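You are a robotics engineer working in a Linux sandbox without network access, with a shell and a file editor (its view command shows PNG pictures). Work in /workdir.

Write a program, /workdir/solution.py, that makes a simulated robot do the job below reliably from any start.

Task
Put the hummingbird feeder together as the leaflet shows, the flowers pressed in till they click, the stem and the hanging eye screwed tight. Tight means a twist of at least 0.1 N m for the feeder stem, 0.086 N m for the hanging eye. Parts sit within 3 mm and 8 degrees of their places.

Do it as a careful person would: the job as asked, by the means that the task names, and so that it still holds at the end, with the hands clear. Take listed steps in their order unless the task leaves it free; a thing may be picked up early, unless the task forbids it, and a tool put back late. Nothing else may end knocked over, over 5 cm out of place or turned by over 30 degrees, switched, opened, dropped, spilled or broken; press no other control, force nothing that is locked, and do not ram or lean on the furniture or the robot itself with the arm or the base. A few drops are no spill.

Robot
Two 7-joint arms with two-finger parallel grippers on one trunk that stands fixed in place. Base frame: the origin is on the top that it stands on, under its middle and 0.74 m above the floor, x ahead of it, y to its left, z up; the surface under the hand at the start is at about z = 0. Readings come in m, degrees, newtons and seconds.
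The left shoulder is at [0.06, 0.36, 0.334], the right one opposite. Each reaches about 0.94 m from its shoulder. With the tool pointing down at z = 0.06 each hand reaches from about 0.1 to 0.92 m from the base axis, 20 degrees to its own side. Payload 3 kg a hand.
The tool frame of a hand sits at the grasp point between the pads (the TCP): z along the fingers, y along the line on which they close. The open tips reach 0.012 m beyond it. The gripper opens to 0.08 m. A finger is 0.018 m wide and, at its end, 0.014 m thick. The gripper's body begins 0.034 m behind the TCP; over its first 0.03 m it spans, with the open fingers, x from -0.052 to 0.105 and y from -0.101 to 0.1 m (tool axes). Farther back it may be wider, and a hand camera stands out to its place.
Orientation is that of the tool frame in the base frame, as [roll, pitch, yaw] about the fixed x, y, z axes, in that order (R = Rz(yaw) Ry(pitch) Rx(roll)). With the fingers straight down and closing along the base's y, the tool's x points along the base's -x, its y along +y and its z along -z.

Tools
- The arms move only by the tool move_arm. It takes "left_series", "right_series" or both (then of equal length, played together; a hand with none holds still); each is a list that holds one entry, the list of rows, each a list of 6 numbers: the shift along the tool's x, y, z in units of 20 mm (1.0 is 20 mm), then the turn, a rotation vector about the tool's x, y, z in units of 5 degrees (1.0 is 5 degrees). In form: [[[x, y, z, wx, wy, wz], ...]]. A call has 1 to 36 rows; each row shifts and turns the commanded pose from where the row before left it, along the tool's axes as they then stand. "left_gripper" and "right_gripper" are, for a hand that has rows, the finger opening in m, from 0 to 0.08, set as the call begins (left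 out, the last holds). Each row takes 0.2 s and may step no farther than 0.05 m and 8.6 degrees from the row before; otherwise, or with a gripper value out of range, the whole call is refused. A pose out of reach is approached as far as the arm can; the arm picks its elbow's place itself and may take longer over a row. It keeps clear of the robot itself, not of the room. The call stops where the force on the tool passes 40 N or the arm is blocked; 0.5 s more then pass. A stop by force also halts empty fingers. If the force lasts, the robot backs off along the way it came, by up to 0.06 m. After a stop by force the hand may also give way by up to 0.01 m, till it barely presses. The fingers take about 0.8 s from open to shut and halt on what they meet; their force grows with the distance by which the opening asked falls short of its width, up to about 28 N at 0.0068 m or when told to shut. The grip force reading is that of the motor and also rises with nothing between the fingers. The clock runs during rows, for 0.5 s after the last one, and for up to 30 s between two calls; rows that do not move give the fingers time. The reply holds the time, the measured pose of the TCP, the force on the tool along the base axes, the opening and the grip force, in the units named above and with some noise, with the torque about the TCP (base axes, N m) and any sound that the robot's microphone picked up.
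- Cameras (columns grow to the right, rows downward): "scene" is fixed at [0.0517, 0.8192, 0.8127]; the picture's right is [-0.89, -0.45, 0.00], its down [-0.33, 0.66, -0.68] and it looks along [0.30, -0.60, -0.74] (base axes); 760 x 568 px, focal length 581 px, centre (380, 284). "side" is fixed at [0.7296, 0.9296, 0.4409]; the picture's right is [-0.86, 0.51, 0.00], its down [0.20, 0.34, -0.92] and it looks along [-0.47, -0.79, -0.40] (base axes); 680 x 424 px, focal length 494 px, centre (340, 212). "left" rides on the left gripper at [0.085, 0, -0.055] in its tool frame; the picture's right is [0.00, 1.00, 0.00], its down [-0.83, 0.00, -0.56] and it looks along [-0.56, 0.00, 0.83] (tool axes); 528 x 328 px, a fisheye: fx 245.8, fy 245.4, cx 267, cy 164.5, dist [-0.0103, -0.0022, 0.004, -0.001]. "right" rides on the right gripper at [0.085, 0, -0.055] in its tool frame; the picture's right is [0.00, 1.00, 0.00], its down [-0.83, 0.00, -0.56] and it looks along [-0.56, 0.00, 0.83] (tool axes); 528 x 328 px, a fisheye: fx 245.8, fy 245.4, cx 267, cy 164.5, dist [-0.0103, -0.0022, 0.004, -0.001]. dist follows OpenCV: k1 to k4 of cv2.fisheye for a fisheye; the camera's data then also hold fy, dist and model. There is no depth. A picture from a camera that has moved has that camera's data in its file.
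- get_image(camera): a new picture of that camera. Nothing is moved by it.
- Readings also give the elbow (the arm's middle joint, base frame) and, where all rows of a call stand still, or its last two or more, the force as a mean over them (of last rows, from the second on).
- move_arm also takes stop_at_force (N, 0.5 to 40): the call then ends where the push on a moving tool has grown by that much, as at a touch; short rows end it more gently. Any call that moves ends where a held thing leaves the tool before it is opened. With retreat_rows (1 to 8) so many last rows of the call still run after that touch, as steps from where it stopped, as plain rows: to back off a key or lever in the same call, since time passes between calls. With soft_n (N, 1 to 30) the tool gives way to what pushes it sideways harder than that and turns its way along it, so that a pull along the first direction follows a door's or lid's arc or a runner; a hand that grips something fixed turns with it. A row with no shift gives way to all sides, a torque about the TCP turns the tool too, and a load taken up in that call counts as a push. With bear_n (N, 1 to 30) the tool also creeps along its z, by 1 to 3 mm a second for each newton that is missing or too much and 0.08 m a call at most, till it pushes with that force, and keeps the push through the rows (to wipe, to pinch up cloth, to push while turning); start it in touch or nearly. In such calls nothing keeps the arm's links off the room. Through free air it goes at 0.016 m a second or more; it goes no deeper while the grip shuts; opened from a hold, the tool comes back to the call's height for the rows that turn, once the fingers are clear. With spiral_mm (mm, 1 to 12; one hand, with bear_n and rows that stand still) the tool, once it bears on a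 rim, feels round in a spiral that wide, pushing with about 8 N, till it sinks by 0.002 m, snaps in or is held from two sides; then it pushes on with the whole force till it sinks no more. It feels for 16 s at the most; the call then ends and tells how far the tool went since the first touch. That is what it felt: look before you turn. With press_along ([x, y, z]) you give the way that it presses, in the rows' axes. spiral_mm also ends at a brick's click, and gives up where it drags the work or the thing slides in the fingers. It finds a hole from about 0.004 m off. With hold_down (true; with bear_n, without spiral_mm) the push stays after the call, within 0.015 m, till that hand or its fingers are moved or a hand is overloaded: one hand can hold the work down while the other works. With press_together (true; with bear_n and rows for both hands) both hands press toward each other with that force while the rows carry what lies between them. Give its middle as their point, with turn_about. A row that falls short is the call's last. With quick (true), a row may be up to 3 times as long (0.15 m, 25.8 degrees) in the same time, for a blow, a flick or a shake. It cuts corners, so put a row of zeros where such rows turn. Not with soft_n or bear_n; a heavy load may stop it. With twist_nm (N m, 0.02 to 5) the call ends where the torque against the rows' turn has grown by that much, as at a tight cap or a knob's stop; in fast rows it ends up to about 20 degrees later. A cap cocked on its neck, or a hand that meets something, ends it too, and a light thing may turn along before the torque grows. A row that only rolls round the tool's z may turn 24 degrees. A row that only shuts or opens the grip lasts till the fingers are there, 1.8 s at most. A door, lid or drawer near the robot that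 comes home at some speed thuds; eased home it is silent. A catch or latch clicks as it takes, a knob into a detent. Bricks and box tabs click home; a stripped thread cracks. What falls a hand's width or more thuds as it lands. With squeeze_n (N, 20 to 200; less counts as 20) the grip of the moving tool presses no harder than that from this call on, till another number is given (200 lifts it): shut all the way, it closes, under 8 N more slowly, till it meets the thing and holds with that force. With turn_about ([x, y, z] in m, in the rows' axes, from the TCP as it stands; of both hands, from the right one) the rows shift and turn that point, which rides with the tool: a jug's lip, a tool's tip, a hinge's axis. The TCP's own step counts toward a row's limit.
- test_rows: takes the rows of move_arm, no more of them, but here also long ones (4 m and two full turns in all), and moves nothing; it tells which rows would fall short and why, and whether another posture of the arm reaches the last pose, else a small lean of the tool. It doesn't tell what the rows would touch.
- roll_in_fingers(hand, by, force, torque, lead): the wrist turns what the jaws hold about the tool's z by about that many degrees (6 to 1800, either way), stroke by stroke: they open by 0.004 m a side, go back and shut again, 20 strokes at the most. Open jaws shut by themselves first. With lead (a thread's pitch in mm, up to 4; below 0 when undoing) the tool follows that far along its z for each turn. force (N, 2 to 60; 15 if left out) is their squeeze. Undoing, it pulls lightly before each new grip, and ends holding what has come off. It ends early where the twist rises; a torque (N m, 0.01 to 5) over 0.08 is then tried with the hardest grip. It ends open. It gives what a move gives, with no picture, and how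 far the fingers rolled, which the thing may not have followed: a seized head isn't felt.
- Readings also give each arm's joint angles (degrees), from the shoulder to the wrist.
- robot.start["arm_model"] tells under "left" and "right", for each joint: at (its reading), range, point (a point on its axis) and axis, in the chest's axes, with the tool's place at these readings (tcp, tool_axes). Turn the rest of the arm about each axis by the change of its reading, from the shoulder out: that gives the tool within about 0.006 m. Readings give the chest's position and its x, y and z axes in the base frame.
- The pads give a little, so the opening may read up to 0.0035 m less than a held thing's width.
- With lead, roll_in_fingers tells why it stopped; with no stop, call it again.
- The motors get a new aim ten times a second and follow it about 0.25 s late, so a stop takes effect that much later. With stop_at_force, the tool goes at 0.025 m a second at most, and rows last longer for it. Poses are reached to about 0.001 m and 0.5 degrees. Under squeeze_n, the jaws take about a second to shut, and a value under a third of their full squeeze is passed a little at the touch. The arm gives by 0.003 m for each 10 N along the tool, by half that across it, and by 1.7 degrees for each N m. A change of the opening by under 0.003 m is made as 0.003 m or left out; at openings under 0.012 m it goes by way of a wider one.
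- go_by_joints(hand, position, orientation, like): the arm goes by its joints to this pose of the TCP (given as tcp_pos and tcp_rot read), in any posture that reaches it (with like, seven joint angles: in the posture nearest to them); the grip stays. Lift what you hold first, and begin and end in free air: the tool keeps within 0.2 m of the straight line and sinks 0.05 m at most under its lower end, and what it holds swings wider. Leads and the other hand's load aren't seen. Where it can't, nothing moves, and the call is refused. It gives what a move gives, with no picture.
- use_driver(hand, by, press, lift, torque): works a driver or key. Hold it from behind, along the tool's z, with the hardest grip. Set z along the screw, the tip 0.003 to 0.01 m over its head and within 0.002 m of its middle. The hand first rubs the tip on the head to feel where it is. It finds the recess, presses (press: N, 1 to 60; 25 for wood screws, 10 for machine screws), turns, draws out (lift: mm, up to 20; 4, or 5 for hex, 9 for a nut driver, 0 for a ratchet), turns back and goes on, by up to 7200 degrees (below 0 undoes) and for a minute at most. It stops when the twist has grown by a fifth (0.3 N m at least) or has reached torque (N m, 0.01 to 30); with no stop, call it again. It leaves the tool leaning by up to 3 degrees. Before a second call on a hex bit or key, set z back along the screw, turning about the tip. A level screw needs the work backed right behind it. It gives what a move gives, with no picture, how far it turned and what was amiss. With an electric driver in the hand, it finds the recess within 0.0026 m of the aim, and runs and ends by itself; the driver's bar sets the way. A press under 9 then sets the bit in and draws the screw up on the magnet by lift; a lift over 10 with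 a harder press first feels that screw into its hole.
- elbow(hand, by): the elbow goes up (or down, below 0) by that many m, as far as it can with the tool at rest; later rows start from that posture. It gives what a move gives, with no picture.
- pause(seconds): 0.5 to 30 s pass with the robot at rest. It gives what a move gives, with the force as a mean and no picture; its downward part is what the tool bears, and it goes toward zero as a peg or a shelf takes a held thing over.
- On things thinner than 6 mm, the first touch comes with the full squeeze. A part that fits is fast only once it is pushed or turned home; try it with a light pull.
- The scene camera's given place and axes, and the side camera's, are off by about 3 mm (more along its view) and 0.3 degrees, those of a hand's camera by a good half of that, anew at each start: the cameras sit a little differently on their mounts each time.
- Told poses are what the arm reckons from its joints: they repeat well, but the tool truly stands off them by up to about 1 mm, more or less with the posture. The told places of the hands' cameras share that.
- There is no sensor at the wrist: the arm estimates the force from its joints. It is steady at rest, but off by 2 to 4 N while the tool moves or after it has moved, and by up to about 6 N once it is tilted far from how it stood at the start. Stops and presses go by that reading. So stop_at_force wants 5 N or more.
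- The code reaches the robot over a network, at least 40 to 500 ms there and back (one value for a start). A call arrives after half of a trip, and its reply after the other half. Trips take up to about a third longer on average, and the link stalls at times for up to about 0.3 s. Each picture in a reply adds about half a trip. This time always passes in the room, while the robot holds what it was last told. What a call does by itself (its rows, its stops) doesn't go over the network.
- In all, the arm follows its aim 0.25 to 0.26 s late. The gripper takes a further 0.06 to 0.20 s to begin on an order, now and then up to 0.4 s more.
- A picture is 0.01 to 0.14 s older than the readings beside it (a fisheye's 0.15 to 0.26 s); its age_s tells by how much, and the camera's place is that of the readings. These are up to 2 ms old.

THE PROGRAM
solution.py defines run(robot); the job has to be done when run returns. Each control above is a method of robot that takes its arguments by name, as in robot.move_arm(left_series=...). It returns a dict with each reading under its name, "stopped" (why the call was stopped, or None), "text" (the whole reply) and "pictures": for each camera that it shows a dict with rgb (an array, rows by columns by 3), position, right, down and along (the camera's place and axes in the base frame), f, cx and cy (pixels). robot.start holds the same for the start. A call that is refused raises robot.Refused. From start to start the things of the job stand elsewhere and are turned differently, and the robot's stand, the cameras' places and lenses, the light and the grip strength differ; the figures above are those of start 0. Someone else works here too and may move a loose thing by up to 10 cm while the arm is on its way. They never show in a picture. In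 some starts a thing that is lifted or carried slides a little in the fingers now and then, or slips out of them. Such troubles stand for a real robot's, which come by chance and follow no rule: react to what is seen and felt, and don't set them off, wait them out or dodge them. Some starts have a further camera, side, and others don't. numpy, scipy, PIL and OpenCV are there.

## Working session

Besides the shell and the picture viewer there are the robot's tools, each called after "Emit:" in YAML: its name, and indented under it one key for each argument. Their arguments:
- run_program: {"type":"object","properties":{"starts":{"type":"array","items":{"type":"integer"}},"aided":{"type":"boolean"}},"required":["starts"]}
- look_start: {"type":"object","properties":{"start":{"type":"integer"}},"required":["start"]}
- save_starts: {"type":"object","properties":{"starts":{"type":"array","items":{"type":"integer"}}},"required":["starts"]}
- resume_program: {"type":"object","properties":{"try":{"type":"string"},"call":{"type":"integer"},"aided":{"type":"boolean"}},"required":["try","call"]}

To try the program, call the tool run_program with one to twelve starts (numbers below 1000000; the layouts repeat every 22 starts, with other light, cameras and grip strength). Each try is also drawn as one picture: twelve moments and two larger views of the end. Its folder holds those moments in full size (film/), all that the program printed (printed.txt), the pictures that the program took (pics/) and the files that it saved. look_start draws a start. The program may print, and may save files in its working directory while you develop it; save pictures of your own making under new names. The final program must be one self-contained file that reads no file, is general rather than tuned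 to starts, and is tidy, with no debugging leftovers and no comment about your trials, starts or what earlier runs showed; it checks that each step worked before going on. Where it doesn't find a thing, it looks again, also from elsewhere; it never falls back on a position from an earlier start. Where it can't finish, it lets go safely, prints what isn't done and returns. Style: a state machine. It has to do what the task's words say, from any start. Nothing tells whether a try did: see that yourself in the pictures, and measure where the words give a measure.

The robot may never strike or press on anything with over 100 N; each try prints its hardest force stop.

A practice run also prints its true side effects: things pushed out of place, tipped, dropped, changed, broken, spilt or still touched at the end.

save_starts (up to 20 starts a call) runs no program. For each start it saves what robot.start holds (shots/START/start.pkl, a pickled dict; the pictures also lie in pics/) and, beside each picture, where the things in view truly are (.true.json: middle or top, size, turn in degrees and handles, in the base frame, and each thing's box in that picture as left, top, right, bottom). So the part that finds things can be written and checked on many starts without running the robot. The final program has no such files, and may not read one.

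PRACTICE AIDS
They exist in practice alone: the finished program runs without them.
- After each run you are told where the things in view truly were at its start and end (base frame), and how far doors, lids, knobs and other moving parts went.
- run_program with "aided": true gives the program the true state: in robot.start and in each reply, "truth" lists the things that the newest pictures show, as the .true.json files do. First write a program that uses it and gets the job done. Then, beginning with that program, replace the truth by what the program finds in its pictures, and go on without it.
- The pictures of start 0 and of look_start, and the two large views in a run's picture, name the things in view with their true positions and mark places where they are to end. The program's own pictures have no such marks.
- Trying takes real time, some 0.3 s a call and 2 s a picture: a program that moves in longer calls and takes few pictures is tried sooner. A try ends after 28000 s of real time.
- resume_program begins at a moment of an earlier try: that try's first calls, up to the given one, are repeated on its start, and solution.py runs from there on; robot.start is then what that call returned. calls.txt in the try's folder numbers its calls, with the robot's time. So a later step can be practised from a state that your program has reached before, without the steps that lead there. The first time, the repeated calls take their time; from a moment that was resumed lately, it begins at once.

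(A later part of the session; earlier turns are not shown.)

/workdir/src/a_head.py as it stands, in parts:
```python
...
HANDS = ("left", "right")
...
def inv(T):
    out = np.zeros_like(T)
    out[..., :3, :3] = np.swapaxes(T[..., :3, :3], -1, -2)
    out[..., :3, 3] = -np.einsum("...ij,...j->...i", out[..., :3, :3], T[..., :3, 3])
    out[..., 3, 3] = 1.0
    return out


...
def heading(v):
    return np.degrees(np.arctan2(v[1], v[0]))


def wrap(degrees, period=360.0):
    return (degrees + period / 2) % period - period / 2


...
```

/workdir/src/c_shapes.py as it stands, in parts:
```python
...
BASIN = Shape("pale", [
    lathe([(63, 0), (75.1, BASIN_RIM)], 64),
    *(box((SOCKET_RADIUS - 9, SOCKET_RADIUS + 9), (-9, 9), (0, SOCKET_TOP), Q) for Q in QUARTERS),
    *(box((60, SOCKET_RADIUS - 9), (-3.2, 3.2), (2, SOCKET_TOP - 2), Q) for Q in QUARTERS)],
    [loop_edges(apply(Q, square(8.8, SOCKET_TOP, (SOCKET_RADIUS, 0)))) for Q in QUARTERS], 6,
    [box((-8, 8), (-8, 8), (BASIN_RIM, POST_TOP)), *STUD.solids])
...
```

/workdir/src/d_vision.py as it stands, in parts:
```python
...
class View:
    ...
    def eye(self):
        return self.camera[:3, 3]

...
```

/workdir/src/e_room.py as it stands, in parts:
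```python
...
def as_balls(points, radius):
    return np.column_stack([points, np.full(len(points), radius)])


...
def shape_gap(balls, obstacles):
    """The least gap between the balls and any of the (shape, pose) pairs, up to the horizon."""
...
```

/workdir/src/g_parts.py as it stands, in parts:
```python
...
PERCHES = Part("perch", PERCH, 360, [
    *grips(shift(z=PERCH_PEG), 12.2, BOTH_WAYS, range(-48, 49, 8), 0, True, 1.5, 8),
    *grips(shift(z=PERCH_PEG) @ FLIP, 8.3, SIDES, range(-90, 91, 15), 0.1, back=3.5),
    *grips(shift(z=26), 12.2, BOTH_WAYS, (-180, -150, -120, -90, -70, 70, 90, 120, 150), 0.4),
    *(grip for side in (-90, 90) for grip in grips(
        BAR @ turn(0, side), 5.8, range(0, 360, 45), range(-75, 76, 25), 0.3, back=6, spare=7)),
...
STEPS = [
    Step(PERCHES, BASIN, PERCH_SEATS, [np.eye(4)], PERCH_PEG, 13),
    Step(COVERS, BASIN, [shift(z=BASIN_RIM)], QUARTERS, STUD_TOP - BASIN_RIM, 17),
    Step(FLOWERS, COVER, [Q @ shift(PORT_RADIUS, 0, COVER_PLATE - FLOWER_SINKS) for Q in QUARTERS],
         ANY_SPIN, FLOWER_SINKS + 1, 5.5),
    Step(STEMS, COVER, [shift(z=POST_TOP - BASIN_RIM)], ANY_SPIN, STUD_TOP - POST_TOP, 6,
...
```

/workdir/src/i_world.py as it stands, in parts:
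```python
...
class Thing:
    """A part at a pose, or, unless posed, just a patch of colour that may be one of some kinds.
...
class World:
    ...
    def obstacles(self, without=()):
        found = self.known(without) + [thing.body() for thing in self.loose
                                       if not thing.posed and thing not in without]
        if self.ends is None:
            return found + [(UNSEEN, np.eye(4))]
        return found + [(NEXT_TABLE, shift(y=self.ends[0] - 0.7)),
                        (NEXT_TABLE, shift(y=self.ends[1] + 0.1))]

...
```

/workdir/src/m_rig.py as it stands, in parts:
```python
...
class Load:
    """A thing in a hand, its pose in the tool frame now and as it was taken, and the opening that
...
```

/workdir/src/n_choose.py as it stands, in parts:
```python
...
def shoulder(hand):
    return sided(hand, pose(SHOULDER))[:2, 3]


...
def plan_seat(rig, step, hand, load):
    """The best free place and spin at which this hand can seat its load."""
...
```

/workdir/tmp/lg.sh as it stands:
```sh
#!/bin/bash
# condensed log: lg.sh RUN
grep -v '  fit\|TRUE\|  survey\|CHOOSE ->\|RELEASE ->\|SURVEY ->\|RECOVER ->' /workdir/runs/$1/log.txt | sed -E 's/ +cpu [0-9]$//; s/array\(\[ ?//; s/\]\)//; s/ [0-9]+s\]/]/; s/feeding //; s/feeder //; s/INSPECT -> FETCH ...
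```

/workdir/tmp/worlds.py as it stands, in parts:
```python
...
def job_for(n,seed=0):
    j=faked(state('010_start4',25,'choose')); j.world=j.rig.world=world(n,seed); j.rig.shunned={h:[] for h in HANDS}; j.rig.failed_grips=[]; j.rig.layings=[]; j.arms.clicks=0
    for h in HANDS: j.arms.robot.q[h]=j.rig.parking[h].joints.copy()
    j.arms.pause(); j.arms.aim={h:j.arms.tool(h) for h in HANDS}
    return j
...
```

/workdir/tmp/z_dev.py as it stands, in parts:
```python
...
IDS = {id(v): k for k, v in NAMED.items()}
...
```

```bash
cd /workdir; cat src/n_choose.py
```

```text
# --------------------------------------------------------------------------------------------
# Choosing grips, seats and meeting places
# --------------------------------------------------------------------------------------------

STANDOFF = 0.07
HOVER = 0.04
WITHDRAW = 0.045
PINCH_LEANS = [(0, 0), (-22, 0), (22, 0), (-40, 0), (40, 0), (-55, 0),
               *product((0, -25, -48), (-14, 14))]
MEETING_POINTS = [(0.44, 0.0, 0.33), (0.5, 0.0, 0.39)]


class Plan:
    """A hand, the posture in which it starts, its opening, and what else a move needs."""

    def __init__(self, hand, reach, cost, opening, **more):
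        self.hand, self.reach, self.cost, self.opening = hand, reach, cost, opening
        self.__dict__.update(more)


def shoulder(hand):
    return sided(hand, pose(SHOULDER))[:2, 3]


def openings(width):
    """The openings with which to come at something this wide, and their costs."""
    return [(round(min(width + 2 * slack * MM, WIDE_OPEN), 4), cost)
            for slack, cost in ((8, 0.0), (4.5, 0.15), (2.5, 0.45))]


def way_in(T):
    return np.array([T @ shift(z=-back) for back in (0, 0.012, 0.03)])


def own_gap(part, poses, opening):
    return shape_gap(carried(poses, hand_skin(round(opening, 4))), [(part.shape, np.eye(4))]).min()


@lru_cache(maxsize=None)
def is_sound(part, grip):
    """Whether the fingers get to this grip and shut without meeting the part elsewhere."""
    return (own_gap(part, way_in(grip.T), openings(grip.width)[-1][0]) > 0
            and own_gap(part, grip.T, grip.width + 1.2 * MM) > 0)


def pinches(thing):
    """Grips from all sides above that catch whatever of the part comes between the pads."""
    shape, found = thing.part.shape, []
    cloud = apply(thing.T, shape.cloud)
    cores = thinned(np.array([shape.middle] + [solid.middle for solid in shape.solids]), 0.012)
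    for core, yaw, (pitch, roll) in product(cores, range(0, 360, 15), PINCH_LEANS):
        T = pose(apply(thing.T, core)) @ turn(2, yaw) @ turn(1, pitch) @ turn(0, roll) @ DOWN
        tips = apply(T, [(x, y, 0.012) for x in (-0.009, 0.009) for y in (-0.032, 0.032)])
        T = T @ shift(z=min(0, (tips[:, 2].min() - cloud[:, 2].min() - 2 * MM) / -T[2, 2]))
        local = apply(inv(T), cloud)
        local = local[(np.abs(local[:, 0]) < 9.5 * MM) & (local[:, 2] < 12 * MM)]
        if len(local) < 30:
            continue
        low, high = local[:, 1].min(), local[:, 1].max()
        a, b = (local[np.abs(local[:, 1] - y) < 0.5 * MM].mean(axis=0) for y in (low, high))
        skew = angle(b - a, (0, 1, 0))
        if skew < 35 and max(a[2], b[2]) < 10 * MM and high - low < 0.06:
            found.append(Grip(inv(thing.T) @ T @ shift(y=(low + high) / 2), round(high - low, 3),
                              0.02 * skew + 30 * max(abs(a[0]), abs(b[0])), False, 3 * MM))
    return found


def as_takeable(space, thing, grip):
    """The grip as it can be taken where the thing lies, as (added cost, grip, opening), or None."""
    last, narrowest = grip.backed(grip.spare), openings(grip.width)[-1][0]
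    if space.hand_gap([thing.T @ last.T], narrowest)[0] < 0 or not is_sound(thing.part, grip):
        return None
    variants = [(grip.backed(by), opening, cost) for opening, cost in openings(grip.width)
                for by in np.linspace(0, grip.spare, 4)]
    for variant, opening, cost in sorted(variants, key=lambda v: v[0].cost + v[2]):
        gap = space.hand_gap(way_in(thing.T @ variant.T), opening).min()
        if gap > 1.0 * MM:
            return variant.cost - grip.cost + cost + 80 * max(0.004 - gap, 0), variant, opening
    return None


def ranked_grips(rig, thing, candidates):
    """The grips from above as (cost, cost of the best posture, hand, grip), the handiest first.
    Those like one that has failed come last."""
    found = []
    for grip in candidates:
        T = thing.T @ grip.T
        if T[2, 2] > -0.3 or apply(T, PALM.corners)[:, 2].min() < 0 or shoulder_gap(T) < 0:
            continue
        for hand in HANDS:
            failures = sum(hand == other and np.less(gap_between(T, F), (0.015, 25)).all()
                           for other, F in rig.failed_grips)
            found.append((grip.cost + 0.3 * (angle(T[:3, 2], -UP) / 45) ** 2 + 2 * failures,
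                          posture_cost(postures(hand, T, step=10)).min(initial=np.inf), hand, grip))
    return sorted((option for option in found if option[1] < np.inf),
                  key=lambda option: option[0] + 2 * option[1])


def lifted(T, rise=0.07):
    return moved(T, UP * rise)


def ways_onward(rig, thing):
    """What can be done with the thing once it is taken, the best first: (the planner for that,
    a function that gives the grips, how many grips are enough to compare)."""
    every = thing.part.grips
    fitting = [grip for grip in every if grip.fitting]
    ways = [(plan_sweep, lambda: fitting[::4], 1) if rig.world.stuck
            else (plan_seat, lambda: fitting, 6)]
    if thing.T[2, 2] < 0.5 or not thing.small or rig.layings:
        ways.append((plan_meeting, lambda: every, 2))
    return ways + [(plan_laying, lambda: every + pinches(thing) if thing.small else every, 4)]


def plan_fetch(rig, step, thing):
    """The best way to take the thing: to seat it at once, or else to hand it over, or else to
    lay it down in the open; the stem may serve as a rake. The plan's onward tells which."""
    spaces = {hand: rig.own_space(hand, [thing]) for hand in HANDS}
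    on_feeder = np.linalg.norm((thing.centre - rig.world.basin[:3, 3])[:2]) < 0.02
    best, rise = None, max(0.07, on_feeder * (step.depth + 0.02))
    for number, (onward, candidates, enough) in enumerate(ways_onward(rig, thing)):
        tried = 0
        for cost, posture, hand, grip in ranked_grips(rig, thing, candidates()):
            cost += 3 * number + 2 * len(rig.layings) * (onward is plan_laying)
            if tried > (enough if best and best.cost < 6 + 3 * number else 30) or (
                    best and cost + 2 * posture + 0.8 > best.cost):
                break
            room = as_takeable(spaces[hand], thing, grip)
            if room is None:
                continue
            cost, grip, opening = cost + room[0], *room[1:]
            T = thing.T @ grip.T
            reach = rig.reach(spaces[hand], T @ shift(z=-STANDOFF), [T, lifted(T, rise)])
            if reach is None or (best and cost + reach.cost + 0.5 > best.cost):
                continue
            tried += 1
            then = onward(rig, step, hand, Load(thing, inv(grip.T), grip.width))
            if then and (best is None or cost + reach.cost + then.cost < best.cost):
                best = Plan(hand, reach, cost + reach.cost + then.cost, opening, grip=grip,
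                            onward=onward, rise=rise)
        if best and best.cost < 6 + 3 * number:
            break
    return best


def release_pose(rig, step, seat, load, space):
    """How far above its seat the part has to be let go, and with which opening; None if the
    hand finds no room there."""
    for slide in np.arange(0, step.part.slide + MM, 3 * MM):
        T = moved(seat @ inv(load.T), UP * slide)
        for opening, cost in openings(load.width)[1:]:
            gap = space.hand_gap(way_in(T), opening).min()
            if gap > 0.3 * MM and space.hand_gap([T], round(load.width, 4))[0] > 0.3 * MM:
                return slide, opening, cost + 25 * slide + 40 * max(0.004 - gap, 0)
    return None


def plan_seat(rig, step, hand, load):
    """The best free place and spin at which this hand can seat its load."""
    world, space = rig.world, rig.own_space(hand, [load.thing])
    base = world.base(step)
    places = [place @ spin for place in world.free_places(step) for spin in step.spins]
    natural = turn(2, heading(base[:2, 3] - shoulder(hand))) @ DOWN
    from_watcher = unit(base[:2, 3] - shoulder(OTHER[hand]))
    places.sort(key=lambda place: gap_between(base @ place @ inv(load.T), natural)[1])
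    best, tried = None, 0
    for place in places[::max(1, len(places) // 24)]:
        release = release_pose(rig, step, base @ place, load, space)
        if release is None:
            continue
        slide, opening, cost = release
        T = base @ place @ inv(load.T)
        end = moved(T, UP * slide)
        cost += 1.5 * max(T[:2, 2] @ from_watcher - 0.2, 0)
        reach = rig.reach(space, moved(T, UP * (step.depth + HOVER)),
                          [end, end @ shift(z=-WITHDRAW)], load.width, load.body())
        if reach:
            tried += 1
            if best is None or cost + reach.cost < best.cost:
                best = Plan(hand, reach, cost + reach.cost, opening, place=place, slide=slide)
            if tried > 3:
                break
    return best


def second_grips(load):
    """The fitting grips that another hand can take on a held part, as (cost, grip, opening)."""
    part, found = load.thing.part, []
    first = inv(load.T)
    loose = round(load.width + 9 * MM, 4)
    holder = hand_shapes(first, load.width) + [
        body for T in way_in(first) for body in hand_shapes(T, loose)]
    for grip in sorted(part.grips, key=lambda grip: grip.cost):
        if grip.fitting and angle(grip.T[:3, 2], first[:3, 2]) > 60 and grip.cost < 0.2:
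            grip, opening = grip.backed(1 * MM), openings(grip.width)[1][0]
            gap = shape_gap(carried(way_in(grip.T), hand_skin(opening)), holder).min()
            if gap > 1.0 * MM and shape_gap(carried(grip.T, PALM_BALLS), holder) > -0.01:
                found.append((grip.cost + 100 * max(0.004 - gap, 0), grip, opening))
    return sorted(found, key=lambda option: option[0])


def plan_meeting(rig, step, giver, load):
    """Where both hands meet, and how the other one takes the part so that it can seat it."""
    taker, best, tried = OTHER[giver], None, 0
    spaces = {hand: rig.own_space(hand, [load.thing]) for hand in HANDS}
    onward = plan_laying if rig.world.stuck else plan_seat
    across = np.array([0.0, 1.0 if giver == "right" else -1.0, 0.0])
    for cost, grip, opening in second_grips(load)[:12]:
        seat = onward(rig, step, taker, Load(load.thing, inv(grip.T), grip.width))
        if seat is None:
            continue
        first, second = inv(load.T)[:3, 2], grip.T[:3, 2]
        pair = frame(grip.T[:3, 3], first - second, first + second + 1e-3 * grip.T[:3, 0])
        for point, swing in product(MEETING_POINTS, range(0, 360, 45)):
            if abs(wrap(swing - 45)) > 45 and angle(first, second) < 140:
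                continue
            part_pose = frame(point, across, turn(1, -swing)[:3, :3] @ -UP) @ inv(pair)
            give, take = part_pose @ inv(load.T), part_pose @ grip.T
            giving = rig.reach(spaces[giver], give, [give @ shift(z=-STANDOFF)], load.width,
                               load.body(), least=0.015)
            if giving is None or (best and cost + seat.cost + giving.cost > best.cost):
                continue
            space = rig.space(taker, [load.thing], giving.joints, load.width)
            taking = rig.reach(space, take @ shift(z=-STANDOFF), [take], opening)
            total = taking and cost + seat.cost + giving.cost + taking.cost
            if taking and (best is None or total < best.cost):
                best = Plan(taker, taking, total, opening, grip=grip, giving=giving)
        tried += 1
        if best and tried > 1:
            break
    return best


def elbow_room(space, xy, radius):
    """How much room is left at these places round a thing of that radius, and a hand above it."""
    rooms = [shape_gap(np.column_stack([xy, np.tile((z, needed), (len(xy), 1))])[:, None],
                       FIXTURES + space.obstacles) for z, needed in ((0.01, radius), (0.12, 0.06))]
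    return np.minimum(*rooms)


def plan_laying(rig, step, hand, load):
    """A new place in the open where this hand can lay its load down, and where the other hand
    gets to it too."""
    world, space, shape = rig.world, rig.own_space(hand, [load.thing]), load.thing.part.shape
    xy = np.mgrid[0.2:0.56:0.03, world.ends[0] + 0.12:world.ends[1] - 0.12:0.03].reshape(2, -1).T
    room = elbow_room(space, xy, shape.radius)
    own, other = (np.linalg.norm(xy - shoulder(h), axis=1) for h in (hand, OTHER[hand]))
    costs = (-30 * room + 4 * np.abs(own - 0.45) + np.linalg.norm(xy - load.thing.centre[:2], axis=1)
             + 8 * np.maximum(other - 0.66, 0) * (not world.stuck)
             + sum(np.linalg.norm(xy - place, axis=1) < 0.05 for place in rig.layings))
    as_taken = load.thing.T @ inv(load.T)
    for index, attitude in product(np.argsort(costs)[:8], (as_taken, DOWN)):
        if room[index] < 5 * MM or attitude[2, 2] > -0.3:
            continue
        for spin in (0, 90, -90, 180):
            T = turn(2, heading(xy[index] - shoulder(hand)) + spin - heading(-attitude[:, 0]))
            T = T @ attitude
            T = moved(T, np.append(xy[index] - apply(T @ load.T, shape.middle)[:2], 0))
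            opening = openings(load.width)[1][0]
            lowest = min(apply(T @ load.T, shape.corners)[:, 2].min(),
                         apply(T, hand_skin(opening)[:, :3])[:, 2].min() - 2 * MM)
            T = moved(T, UP * (1.5 * MM - lowest))
            reach = space.hand_gap(way_in(T), opening).min() > 0 and rig.reach(
                space, lifted(T), [T, T @ shift(z=-WITHDRAW)], load.width, load.body())
            if reach and reach.cost < 3:
                return Plan(hand, reach, reach.cost, opening, T=T)
    return None


def pushes(space, thing):
    """The straight pushes that take the thing to where there is more room for a hand, the best
    first, as (the room gained, the direction, the length)."""
    lengths, radius = np.arange(0, 0.131, 0.01), 0.8 * thing.part.shape.radius
    found = []
    for direction in range(0, 360, 15):
        xy = thing.centre[:2] + np.outer(lengths, turn(2, direction)[:2, 0])
        room = elbow_room(space, xy, radius)
        free = np.logical_and.accumulate(room > min(room[0], 0) - 2 * MM)
        ease = np.minimum.reduce([room + 0.025, xy[:, 0] - 0.06, *(
            np.linalg.norm(xy - shoulder(hand), axis=1) - 0.14 for hand in HANDS)])
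        gains = (ease - ease[0] - 0.05 * lengths) * free
        found.append((gains.max(), direction, lengths[np.argmax(gains)]))
    return sorted((push for push in found if push[0] > 0.01), reverse=True)


def plan_sweep(rig, step, hand, load):
    """How the hand can push the stuck thing into the open with the nut of the stem that it holds."""
    thing = rig.world.stuck
    space, best = rig.own_space(hand, [load.thing, thing]), None
    cloud = apply(thing.T, thing.part.shape.cloud) - thing.centre
    rake = as_balls(thinned(STEM.cloud, 4 * MM), 0)
    outward = heading(thing.centre[:2] - shoulder(hand))
    for gain, direction, length in pushes(space, thing)[:8]:
        way = turn(2, direction)[:3, 0]
        nut = (thing.centre + way * ((cloud @ way).min() - 0.02)) * (1, 1, 0)
        for lean, side, spin in product((25, 42), (0, -35, 35, -70, 70), SIDES):
            cost = 40 * (0.07 - gain) + lean / 45 * (1 + max(turn(2, outward + side)[:3, 0] @ way, 0))
            if best and cost + 0.5 > best.cost:
                continue
            start = (pose(nut + UP * (4 + 13 * np.sin(np.radians(lean))) * MM)
                     @ turn(2, outward + side) @ turn(1, lean) @ turn(2, spin))
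            ends = [start, moved(start, way * (length + 0.008))]
            first, last = (T @ inv(load.T) for T in ends)
            if (min(space.room_gap(carried(np.array(between(*ends)), rake)).min(),
                    space.room_gap(carried(start, rake), [thing.body()])) < 3 * MM
                    or space.hand_gap(between(first, last), round(load.width, 4)).min() < 5 * MM):
                continue
            reach = rig.reach(space, lifted(first), [first, last, lifted(last)], load.width,
                              load.body())
            if reach and (best is None or cost + reach.cost < best.cost):
                best = Plan(hand, reach, cost + reach.cost, None, first=first, last=last,
                            goal=thing.centre + way * length)
    return best


def plan_turning(rig, thing, candidates):
    """The best way to get hold of a part on its thread, with room to turn it some way."""
    spaces = {hand: rig.own_space(hand, [thing]) for hand in HANDS}
    best, tried = None, 0
    for cost, _, hand, grip in ranked_grips(rig, thing, candidates):
        room = as_takeable(spaces[hand], thing, grip)
        T = thing.T @ grip.T
        way = [T, wound(T, thing.T[:3, 3], 70)]
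        reach = room and spaces[hand].hand_gap(between(*way), room[2]).min() > 0 and rig.reach(
            spaces[hand], T @ shift(z=-STANDOFF), way)
        if reach:
            tried += 1
            cost += room[0] + reach.cost + 0.5 * rig.is_parked(hand)
            if best is None or cost < best.cost:
                best = Plan(hand, reach, cost, room[2], grip=grip)
            if tried > 7:
                break
    return best
```

```bash
cd /workdir; export OMP_NUM_THREADS=1 OPENBLAS_NUM_THREADS=1; cat tmp/worlds.py; cat tmp/t20.py; cat tmp/fake.py; cat src/e_room.py
```

```text
KIND=dict(perch=PERCHES,flower=FLOWERS,eye=EYES,cover=COVERS,guard=GUARDS,bead=BEADS,moat=MOATS,stem=STEMS)
BB=dict(perch=(13.4,0,17.9),flower=(0,0,12),eye=(0,0,19.3),cover=(0,0,11),guard=(0,0,24),bead=(0,0,9),moat=(0,0,15),stem=(0,0,75))
def truths(n):
    T={}
    for m in (n,n+22):
        for f in glob.glob(f'/workdir/shots/{m}/pics/*.true.json'):
            for t in json.load(open(f))['things']:
                if not any(u['name']==t['name'] and np.linalg.norm(np.subtract(u['centre'],t['centre']))<0.01 for u in T.values()): T[len(T)]=t
    return list(T.values())
def world(n,seed=0):
    w=World(); rs=np.random.default_rng(seed); ts=truths(n); by={t['name'].split()[-1]:t for t in ts}
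    flat=lambda t:pose([*t['centre'][:2],0])@turn(2,t['yaw'])
    w.basin=flat(by['basin']); w.block=flat(by['stem'])@shift(0.037,-0.073)@turn(2,90)
    if 'leaflet' in by: w.leaflet=flat(by['leaflet'])@turn(2,90)@shift(-0.0965)
    else: w.leaflet=pose([0.67-0.0965+(0.09 if n==14 else 0),by['stem']['centre'][1]+0.23,0])
    ys=[t['centre'][1] for t in ts if t['name'].split()[-1] in KIND]; mid=(min(ys)+max(ys))/2; w.ends=(min(mid-0.64,-0.46),max(mid+0.64,0.45))
    for t in ts:
        k=t['name'].split()[-1]; a=t['tilt']
        if k not in KIND: continue
        R=np.eye(4)
        if k=='perch': R=turn(1,36) if a==36 else turn(1,-25)@turn(0,90) if a==90 else turn(1,23)@turn(0,180) if a==157 else turn(1,-a)
        if k=='eye': R=turn(0,90)
        c=np.array(t['centre'])
        if k=='flower' and a>4:
            R=turn(2,rs.uniform(0,360))@turn(1,a)
            if a<90:
                u=(inv(w.block)@[*c,1])[:2]; d=np.abs(u)-(0.1,0.14); v=np.zeros(3); v[np.argmax(d)]=-np.sign(u[np.argmax(d)]); R=turn(2,heading(w.block[:3,:3]@v)-t['yaw'])@turn(1,a)
        T=pose(c)@turn(2,t['yaw'])@R@pose(-np.array(BB[k])*MM)
        w.loose.append(Thing((KIND[k],),w.rested(KIND[k],T)))
    return w
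def job_for(n,seed=0):
    j=faked(state('010_start4',25,'choose')); j.world=j.rig.world=world(n,seed); j.rig.shunned={h:[] for h in HANDS}; j.rig.failed_grips=[]; j.rig.layings=[]; j.arms.clicks=0
    for h in HANDS: j.arms.robot.q[h]=j.rig.parking[h].joints.copy()
    j.arms.pause(); j.arms.aim={h:j.arms.tool(h) for h in HANDS}
    return j
COL=dict(red=(220,40,40),yellow=(240,220,40),brass=(190,140,40),teal=(40,180,200),green=(40,140,70),pale=(215,215,215),dark=(70,70,70))
def topview(bodies,c,half=0.16,size=300,text='',side=None):
    im=np.full((size,size,3),120,np.uint8)
    items=sorted(((apply(T,s.corners),shape.cue) for shape,T in bodies for s in shape.bodies),key=lambda p:p[0][:,2].max())
    for p,cue in items:
        uv=np.c_[-(p[:,1]-c[1]),-(p[:,0]-c[0])]*size/(2*half)+size/2
        h=cv2.convexHull((uv*16).astype(np.int32)); cv2.fillConvexPoly(im,h,COL[cue],cv2.LINE_AA,4); cv2.polylines(im,[h],True,(0,0,0),1,cv2.LINE_AA,4)
    cv2.putText(im,text,(2,12),0,0.45,(0,0,255),1); return im
exec(open('tmp/lib.py').read()); exec(open('tmp/worlds.py').read())
def seat(j,th,place=None):
    st=j.step; w=j.world; w.loose.remove(th); th.T=w.base(st)@w.free_places(st)[0]; w.seated.append(th)
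for n in map(int,sys.argv[1:]):
    j=job_for(n); w=j.world; out=[]; t0=time.time()
    while j.world.steps_left():
        ths=[t for t in w.loose if t.part is j.step.part]
        if not ths: out.append('missing '+j.step.part.name); w.loose.append(Thing((j.step.part,),np.eye(4))); seat(j,w.loose[-1]); continue
        th=min(ths,key=lambda t:np.linalg.norm(t.centre-w.basin[:3,3])); t=time.time(); p=plan_fetch(j.rig,j.step,th); t=time.time()-t
        tag='%s(%.2f,%.2f t%.0f)'%(th.part.name.split()[-1],*th.centre[:2],angle(th.T[:3,2],UP))
        if p is None: out.append(tag+' NONE')
        elif p.onward is not plan_seat or p.cost>5 or t>8: out.append(tag+' %s %s %.1f %.0fs'%(p.onward.__name__[5:9],p.hand[0],p.cost,t))
        seat(j,th)
    print(n,'; '.join(out),'| %.0fs'%(time.time()-t0),flush=True)
class Fake:
    """kinematics-only stand-in for the robot"""
    class Refused(Exception): pass
    def __init__(s,readings):
        s.q={h:np.array(readings[h+'_joint angles'],float) for h in HANDS}; s.gap={h:readings[h+'_finger_gap'] for h in HANDS}; s.t=0; s.pic=start(0)['pictures']; s.width={h:0 for h in HANDS}
    def reply(s,**k):
        r=dict(t=s.t,stopped=None,text='',pictures={},**k)
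        for h in HANDS:
            T=tool_pose(h,s.q[h]); r.update({h+'_tcp_pos':T[:3,3].tolist(),h+'_tcp_rot':roll_pitch_yaw(T),h+'_ft_force':[0,0,0],h+'_wrist_torque':[0,0,0],h+'_finger_gap':s.gap[h],h+'_gripper_force':0,h+'_joint angles':s.q[h].tolist()})
        return r
    def pause(s,seconds): s.t+=seconds; return s.reply()
    def get_image(s,camera): return dict(pictures=s.pic)
    def go_by_joints(s,hand,position,orientation,like): s.t+=0.8+np.abs(s.q[hand]-like).max()/40; s.q[hand]=np.array(like); return s.reply()
    def move_arm(s,**k):
        for h in HANDS:
            if h+'_series' in k:
                T=tool_pose(h,s.q[h]); P=[]; rows=k[h+'_series'][0]; assert len(rows)<=36
                for r in rows:
                    r=np.array(r); T=T@nudge(np.r_[r[:3]*0.02,np.radians(r[3:]*5)]); P.append(T)
                tr=follow(h,s.q[h],P); s.t+=0.5+0.2*len(rows)
                if tr is None: print('FAKE: cannot follow',h,s.q[h].round())
                else: s.q[h]=tr[-1]
                if h+'_gripper' in k: s.gap[h]=max(k[h+'_gripper'],s.width[h])
        return s.reply()
def faked(job):
    job.arms.robot=Fake(job.arms.readings); Arms.call=_call; return job


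# --------------------------------------------------------------------------------------------
# The room: what stands where, and how much space the robot has
# --------------------------------------------------------------------------------------------

WIDE_OPEN = 0.08
HORIZON = 0.05

FOOT = Shape("pale", [Solid([(x, s * y, z) for s in (-1, 1) for x, y, z in (
    (72, 30, 0), (50, 62, 0), (0, 85, 0), (-110, 97, 0), (-155, 70, 0), (-155, 70, 15),
    (-110, 97, 15), (-110, 60, 85), (72, 25, 60), (40, 60, 60), (0, 75, 60), (55, 22, 142),
    (22, 55, 142), (-22, 55, 142), (-55, 22, 142))])], spacing=50)
MAST = Shape("dark", [lathe([(52, 0), (52, 48)], 12), box((-90, 55), (-35, 35), (48, 105)),
                      Solid(np.concatenate([circle(20, 100, 8), circle(20, 900, 8, (-148, 0))]))],
             spacing=50)
FIXTURES = [(MAST, np.eye(4)), *((FOOT, shift(SHOULDER[0], y)) for y in (-0.36, 0.36))]

# Balls (x, y, z, radius in mm) that cover each link of the right arm, in the link's frame.
LINK_BALLS = [
    [(0, 0, -170, 60), (0, 0, -120, 62), (0, -30, -55, 62), (0, -70, 0, 62), (0, -20, 0, 62)],
    [(0, 0, 30, 62), (0, 0, 70, 62), (0, -60, 30, 60), (0, -120, 0, 62), (0, -170, 0, 62)],
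    [(0, 0, -100, 62), (20, 10, -50, 58), (82, 60, 0, 56), (82, 20, 0, 56)],
    [(0, 0, 20, 56), (0, 0, 60, 56), (-45, 30, 30, 56), (-82, 60, 0, 58), (-82, 100, 0, 60)],
    [(0, 0, -220, 60), (0, 50, -180, 50), (0, 80, -140, 36), (0, 85, -105, 36), (0, 88, -65, 38),
     (0, 72, 0, 58), (0, 45, 0, 58)],
    [(0, 0, 0, 52), (45, 0, 0, 50), (88, 30, 0, 52), (88, -10, 0, 50)],
    [(0, 0, 70, 50), (0, 58, 82, 32), (0, -58, 82, 32)]]
BALL_LINK = np.repeat(np.arange(7), [len(balls) for balls in LINK_BALLS])
ARM_BALLS = {"right": np.concatenate(LINK_BALLS) * MM}
ARM_BALLS["left"] = ARM_BALLS["right"] @ MIRROR

PALM_BODY = Shape("pale", [Solid([(s * x, t * y, z) for s in (-1, 1) for t in (-1, 1) for x, y, z in
                                  ((20, 98, -34), (23, 102, -40), (31, 102, -100))])], spacing=50)
PALM = Shape("pale", [
    *PALM_BODY.solids, box((-54, -25), (-17, 17), (-82, -44)), box((75, 112), (-17, 17), (-85, -47)),
    Solid([(x, y, z) for y in (-8, 8) for x, z in ((28, -98), (28, -80), (80, -78), (80, -60))]),
    lathe([(45, -150), (45, -100)], 12)], spacing=9)
PALM_BALLS = np.array([*((0, y, -54, 28) for y in range(-80, 81, 20)),
                       *((0, y, -78, 36) for y in range(-72, 73, 24)),
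                       (-38, 0, -63, 28), (93, 0, -66, 30), (52, 0, -80, 17)]) * MM
FINGER = Shape("dark", [
    box((-9, 9), (0, 14), (-7, 12)),
    Solid([(x, y, z) for x in (-10, 10) for y, z in ((3, -7), (16, -7), (3, -34), (27, -34))])],
    spacing=3.5)
FINGER_SHADOW = Shape("dark", [Solid([(x, y, z) for x in (-11, 12) for y, z in (
    (-0.3, -36), (-0.3, 12.5), (15, 12.5), (29, -36))])], spacing=50)
FINGER_BALLS = np.array([(0, 7, 2, 14), (0, 13, -20, 18)]) * MM

# The robot itself keeps these balls of a hand this far from the axes of its shoulders.
GUARDED_BALLS = np.array([(0, -74, -52, 34), (0, 74, -52, 34), (86, 0, -71, 29), (0, 0, -64, 58),
                          (0, -24, -2, 22), (0, 24, -2, 22)]) * MM
SHOULDER_BERTH = 0.102


def finger_poses(opening):
    return [turn(2, a) @ shift(y=opening / 2) for a in (0, 180)]


def hand_shapes(T, opening):
    return [(PALM, T), *((FINGER, T @ F) for F in finger_poses(opening))]


def as_balls(points, radius):
    return np.column_stack([points, np.full(len(points), radius)])


def carried(T, balls):
    """The balls where this pose, or each of a stack of poses, puts them."""
    centres = apply(T, balls[:, :3])
    return np.concatenate([centres, np.broadcast_to(balls[:, 3:], centres.shape[:-1] + (1,))], -1)


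@lru_cache
def hand_skin(opening):
    """Points all over the hand; those of the palm carry a margin."""
    return np.concatenate([as_balls(PALM.cloud, 3 * MM),
                           *(as_balls(apply(F, FINGER.cloud), 0) for F in finger_poses(opening))])


def robot_balls(hand, joints, opening, load=None):
    """The balls of the arm, and those of the hand with its load (shape, pose in the tool)."""
    frames = link_frames(hand, joints)
    arm = [carried(frames[..., link, :, :], ARM_BALLS[hand][BALL_LINK == link])
           for link in range(7)]
    balls = [PALM_BALLS, *(carried(F, FINGER_BALLS) for F in finger_poses(opening))]
    if load:
        balls.append(as_balls(apply(load[1], thinned(load[0].cloud, 0.02)), 8 * MM))
    return np.concatenate(arm, axis=-2), carried(frames[..., 7, :, :], np.concatenate(balls))


def ball_gap(a, b):
    """The least gap between two sets of balls."""
    square_sum = (np.sum(a[..., :3] ** 2, axis=-1)[..., :, None]
                  + np.sum(b[..., :3] ** 2, axis=-1)[..., None, :])
    apart = np.sqrt(np.maximum(square_sum - 2 * a[..., :3] @ np.swapaxes(b[..., :3], -1, -2), 0))
    return (apart - a[..., :, None, 3] - b[..., None, :, 3]).min(axis=(-1, -2))


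def shape_gap(balls, obstacles):
    """The least gap between the balls and any of the (shape, pose) pairs, up to the horizon."""
    centres, radii = balls[..., :3].reshape(-1, 3), balls[..., 3].reshape(-1)
    gap = np.full(len(radii), HORIZON)
    low, high = centres.min(axis=0), centres.max(axis=0)
    reach = HORIZON + radii.max()
    for shape, T in obstacles:
        corners = apply(T, shape.corners)
        start, end = corners.min(axis=0) - reach, corners.max(axis=0) + reach
        if (start < high).all() and (end > low).all():
            near = np.flatnonzero(((centres > start) & (centres < end)).all(axis=1))
            if len(near):
                gap[near] = np.minimum(
                    gap[near], shape.distance(apply(inv(T), centres[near])) - radii[near])
    return gap.reshape(balls.shape[:-1]).min(axis=-1)


def shoulder_gap(T):
    """How much nearer to a shoulder's axis the robot would let the tool come."""
    x, y, z, radius = np.moveaxis(carried(T, GUARDED_BALLS), -1, 0)
    offsets = [x - SHOULDER[0], np.abs(y) + SHOULDER[1], np.maximum(z - 0.25, 0)]
    return (np.linalg.norm(offsets, axis=0) - radius).min(axis=-1) - SHOULDER_BERTH


class Space:
    """The obstacles that one arm has to keep clear of."""

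    def __init__(self, hand, obstacles, wall, other_arm, other_hand):
        self.hand, self.obstacles, self.wall = hand, list(obstacles), wall
        self.other_arm, self.other_hand = other_arm, list(other_hand)

    def room_gap(self, balls, more=()):
        level = np.minimum(balls[..., 2], self.wall - balls[..., 0]) - balls[..., 3]
        return np.minimum(level.min(axis=-1),
                          shape_gap(balls, FIXTURES + self.obstacles + self.other_hand + list(more)))

    def hand_gap(self, poses, opening, more=()):
        """The space round the hand itself, to about a millimetre."""
        return self.room_gap(carried(np.asarray(poses), hand_skin(opening)), more)

    def arm_gap(self, joints, opening, load=None, whole=True):
        """The space round the arm, roughly; unless whole, the hand may come close to things."""
        arm, hand = robot_balls(self.hand, joints, opening, load)
        moving, forearm = arm[..., BALL_LINK >= 2, :], arm[..., BALL_LINK >= 4, :]
        both = np.concatenate([moving, hand], axis=-2)
        return np.min([self.room_gap(both) if whole else self.room_gap(moving) - 0.01,
                       ball_gap(both, self.other_arm) - 0.01,
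                       ball_gap(hand, arm[..., BALL_LINK <= 4, :]),
                       ball_gap(forearm, arm[..., BALL_LINK <= 1, :]) + 0.008,
                       shoulder_gap(tool_pose(self.hand, joints)) + 0.004], axis=0)

    def crowding(self, joints):
        """A cost for postures that bring the arm near the other one."""
        arm, hand = robot_balls(self.hand, joints, WIDE_OPEN)
        return 12 * np.maximum(0.12 - ball_gap(np.concatenate([arm, hand], axis=-2),
                                               self.other_arm), 0)
```

```bash
cd /workdir; export OMP_NUM_THREADS=1 OPENBLAS_NUM_THREADS=1; cat > tmp/t53.py <<'E'
exec(open('tmp/lib.py').read()); exec(open('tmp/worlds.py').read())
for n in range(22):
    j=job_for(n); w=j.world; b=w.basin; out=[]
    for place in STEPS[0].places:
        w.free_places=lambda step,p=place:[p]
        res=[]
        for hand in HANDS:
            for g in [g for g in PERCHES.grips if g.fitting][::2]:
                p=plan_seat(j.rig,STEPS[0],hand,Load(Thing((PERCHES,),np.eye(4)),inv(g.T),g.width))
                if p: res.append(p.cost)
        out.append('%d:%.1f'%(len(res),min(res,default=99)))
    near=sorted((shape_gap(as_balls([b[:3,3]*(1,1,0)+(0,0,0.01)],0.125),[o]) ,IDS.get(id(o[0]))) for o in w.obstacles([BASIN]))[:2]
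    print(n,b[:2,3].round(3),'yaw %.0f'%wrap(heading(b[:,0]),90),'dsh %.3f'%min(np.linalg.norm(b[:2,3]-shoulder(h)) for h in HANDS),'leaf %.2f'%(w.leaflet[0,3]-b[0,3]),out,[(round(a*1000),c) for a,c in near],flush=True)
E
time python tmp/t53.py
```

```text
0 [0.21 0.12] yaw 10 dsh 0.288 leaf 0.32 ['10:1.2', '16:0.7', '18:0.7', '4:2.1'] [(24, 'GUARD'), (50, 'BEAD')]
1 [0.22 0.17] yaw -20 dsh 0.248 leaf 0.35 ['2:2.1', '13:0.9', '15:0.6', '11:2.1'] [(34, 'PERCH'), (47, 'GUARD')]
2 [0.35 0.  ] yaw -9 dsh 0.458 leaf 0.24 ['14:0.6', '16:0.6', '14:0.6', '16:0.8'] [(-23, 'GUARD'), (37, 'PERCH')]
3 [0.33 0.12] yaw 5 dsh 0.362 leaf 0.25 ['16:0.7', '15:1.3', '13:0.7', '14:0.7'] [(-8, 'PERCH'), (3, 'BLOCK')]
4 [0.34 0.2 ] yaw -1 dsh 0.322 leaf 0.24 ['16:0.7', '16:0.6', '13:1.6', '8:1.5'] [(-12, 'GUARD'), (2, 'FLOWER')]
5 [0.35 0.11] yaw 6 dsh 0.388 leaf 0.21 ['15:0.7', '14:0.7', '14:0.6', '15:1.0'] [(-6, 'GUARD'), (9, 'PERCH')]
6 [0.29 0.14] yaw 16 dsh 0.323 leaf 0.27 ['11:1.7', '13:0.9', '14:0.7', '18:0.6'] [(7, 'PERCH'), (25, 'BLOCK')]
7 [0.33 0.15] yaw 0 dsh 0.338 leaf 0.25 ['16:0.7', '16:0.6', '15:1.5', '15:1.0'] [(-7, 'PERCH'), (0, 'PERCH')]
8 [ 0.29 -0.05] yaw -4 dsh 0.388 leaf 0.25 ['14:0.7', '18:0.7', '16:0.7', '12:0.8'] [(-16, 'GUARD'), (-6, 'FLOWER')]
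9 [0.33 0.21] yaw 3 dsh 0.305 leaf 0.23 ['14:0.7', '16:0.6', '13:1.6', '7:1.5'] [(-27, 'EYE'), (-4, 'PERCH')]
10 [ 0.26 -0.12] yaw -6 dsh 0.313 leaf 0.32 ['10:1.0', '13:1.5', '18:0.7', '18:0.7'] [(0, 'FLOWER'), (5, 'BLOCK')]
11 [ 0.26 -0.22] yaw 2 dsh 0.245 leaf 0.32 ['15:0.7', '16:1.0', '1:2.3', '4:2.7'] [(24, 'BLOCK'), (50, 'BEAD')]
12 [ 0.35 -0.25] yaw -2 dsh 0.313 leaf 0.21 ['13:0.5', '18:0.7', '6:1.8', '10:1.7'] [(-12, 'FLOWER'), (-10, 'BLOCK')]
13 [0.21 0.05] yaw -15 dsh 0.343 leaf 0.37 ['16:0.9', '6:1.1', '15:1.0', '16:0.7'] [(26, 'GUARD'), (37, 'COVER')]
14 [ 0.45 -0.11] yaw -2 dsh 0.465 leaf 0.21 ['14:0.6', '18:0.6', '16:0.6', '15:0.6'] [(10, 'FLOWER'), (28, 'PERCH')]
15 [0.33 0.2 ] yaw -2 dsh 0.308 leaf 0.24 ['16:0.7', '16:0.6', '13:1.6', '6:1.5'] [(-3, 'PERCH'), (2, 'FLOWER')]
16 [0.29 0.19] yaw -1 dsh 0.288 leaf 0.27 ['6:1.5', '16:0.7', '18:0.6', '12:1.9'] [(-10, 'FLOWER'), (26, 'BLOCK')]
17 [0.34 0.07] yaw -1 dsh 0.403 leaf 0.22 ['14:0.7', '14:0.6', '16:0.8', '14:0.7'] [(-13, 'PERCH'), (12, 'BLOCK')]
18 [ 0.34 -0.22] yaw -2 dsh 0.307 leaf 0.24 ['11:1.6', '16:0.6', '18:0.7', '6:1.7'] [(-11, 'EYE'), (-2, 'FLOWER')]
19 [0.35 0.04] yaw 1 dsh 0.431 leaf 0.24 ['14:0.6', '16:0.6', '17:0.7', '14:0.8'] [(15, 'BLOCK'), (24, 'FLOWER')]
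20 [0.17 0.17] yaw -6 dsh 0.216 leaf 0.39 ['0:99.0', '0:99.0', '10:1.0', '18:0.7'] [(16, 'BLOCK'), (34, 'FLOWER')]
21 [0.37 0.21] yaw -21 dsh 0.341 leaf 0.21 ['6:1.5', '16:0.7', '14:0.5', '13:1.0'] [(-12, 'FLOWER'), (50, 'BEAD')]
real	0m43.721s
user	0m42.618s
sys	0m1.064s
```

```bash
cd /workdir; tmp/lg.sh 033_start131 | sed -n 6,10p; tmp/lg.sh 033_start127 | sed -n 6,10p; tmp/lg.sh 033_start111 | tail -2 | sed -E 's/\[[0-9]+\] TEST[^[]*//g' | cut -c1-900; grep TEST runs/033_start111/log.txt | cut -c1-200 | awk 'NR%6==1'
```

```text
[274] I(flower, 0.41, 0.07, 0.01, tilt 123) [283] FETCH -> HAND_OVER left [300] HAND_OVER -> ALIGN [314] A [500] INSERT SETBACK the flower does not go into its place  [519] A [541] In [547] ok
[554] I(flower, 0.18, 0.2 , 0.01, tilt 0) [563] Fright [576] A [578] In [584] ok
[595] I(flower, 0.51, -0.01, 0.01, tilt 0) [605] Fright [618] A [620] In [626] ok
[636] INSPECT -> CHOOSE (hanging eye, 0.33, 0.62, 0.01, tilt 92) [645] I(flower, 0.3 , -0.3 , 0.01, tilt 0) [654] Fleft [668] A [670] In [676] ok
[689] I(stem, 0.44, -0.07, 0.05, tilt 1) [700] Fleft [714] A [715] INSERT -> START_THREAD [724] START_THREAD -> RELEASE [794] SCREW -> TIGHTEN [821] TIGHTEN -> CHECK_SCREW [828] CHECK_SCREW -> CHOOSE [836] I(rain guard, 0.59, 0.57, 0.04, tilt 0) [845] Fleft [858] A [859] In [865] ok
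[235] I(flower, 0.2 , -0.05, 0.01, tilt 0) [248] Fleft [262] A [264] In [270] ok
[279] I(flower, 0.21, -0.13, 0.01, tilt 0) [288] Fleft [301] A [385] In [391] ok
[402] I(flower, 0.45, -0.24, 0.01, tilt 0) [414] Fright [429] A [431] In [437] ok
[448] INSPECT -> CHOOSE (hanging eye, 0.29, 0.49, 0.01, tilt 92) [457] I(flower, 0.23, -0.37, 0.01, tilt 0) [466] Fleft [478] A [480] In [486] ok
[496] I(stem, 0.41, -0.17, 0.05, tilt 0) [505] Fleft [520] A [521] INSERT -> START_THREAD [530] START_THREAD -> RELEASE [601] SCREW -> TIGHTEN [628] TIGHTEN -> CHECK_SCREW [634] CHECK_SCREW -> CHOOSE [640] I(rain guard, 0.6 , 0.38, 0.04, tilt 0) [649] Fleft [663] A [664] In [670] ok
[643] INSPECT -> CHOOSE (ant moat, 0.26, 0.61, 0.01, tilt 0) [649] I(bead, 0.63, 0.6 , 0.01, tilt 0) [658] Fleft cpu 11 [671] A [672] In [678] CHECK -> INSPECT [686] INSPECT -> CHOOSE (bead, 0.22, 0.18, 0.16, tilt 0) [689] INSPECT -> CHOOSE (ant moat, 0.24, 0.15, 0.05, tilt 0) [695] I(ant moat, 0.26, 0.61, 0.01, tilt 0) [704] Fleft [719] A [720] In [726] ok
[735] I(hanging eye, 0.46, 0.53, 0.01, tilt 91) [744] FETCH -> HAND_OVER left [744] REFUSED go_by_joints was refused: it found no way there; nothing moved left [ 27.3 17.2 -43.8 147.3 31.7 [763] HAND_OVER -> ALIGN [777] A [778] INSERT -> START_THREAD [787] START_THREAD -> RELEASE [790] REFUSED go_by_joints was refused: it found no way there; nothing moved left [ 36.6 -57. -48.7 163.8 -13. [790] REFUSED go_by_joints was refused: it found no way there; nothing moved left [ 36.6 -57. -48.7 163.8 -13. [790] REFUSED go_by_joints was refused: it found no way there; nothing moved left [ 36.6 -57. -48.7 163.8 -13. [791] REFUSED go_by_joints was refused: it found no way there; nothing moved left [ 17.4 -48. -23.9 155.9 -20. [1017] SCREW SETBACK the hand has no room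 to turn the hanging eye  [1065] SCREW SETBACK the hand has no room to turn the hanging eye  [1111] SCREW -> TIGHTEN [1137] TIGHTEN ->
[766 1288s] TEST right hand would fall short: row 8, 9, 10, 11 (row 8: the arm would meet the other arm; short by 0.0 m and 11.0 degrees; no clear posture reaches the last pose from here; it does with
[843 1401s] TEST right hand would fall short: row 9, 10, 11, 12, 13, 14 (row 9: the arm would meet the other arm; short by 0.0 m and 16.0 degrees; another posture of the arm reaches the last pose)
[876 1439s] TEST right hand would fall short: row 8, 9, 10, 11, 12, 13, 14 (row 8: the arm would meet the other arm; short by 0.0 m and 5.0 degrees; another posture of the arm reaches the last pose)
[909 1478s] TEST right hand would fall short: row 8, 9, 10, 11, 12, 13, 14 (row 8: the arm would meet the other arm; short by 0.0 m and 6.0 degrees; another posture of the arm reaches the last pose)
[942 1518s] TEST right hand would fall short: row 8, 9, 10, 11, 12, 13, 14 (row 8: the arm would meet the other arm; short by 0.0 m and 8.0 degrees; another posture of the arm reaches the last pose)
[975 1558s] TEST right hand would fall short: row 8, 9, 10, 11, 12, 13, 14 (row 8: the arm would meet the other arm; short by 0.0 m and 10.0 degrees; another posture of the arm reaches the last pose)
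[1014 1604s] TEST right hand would fall short: row 2, 3, 4, 5, 6, 7, 8 (row 2: the arm would meet the other arm; short by 0.0 m and 5.0 degrees; another posture of the arm reaches the last pose)
```

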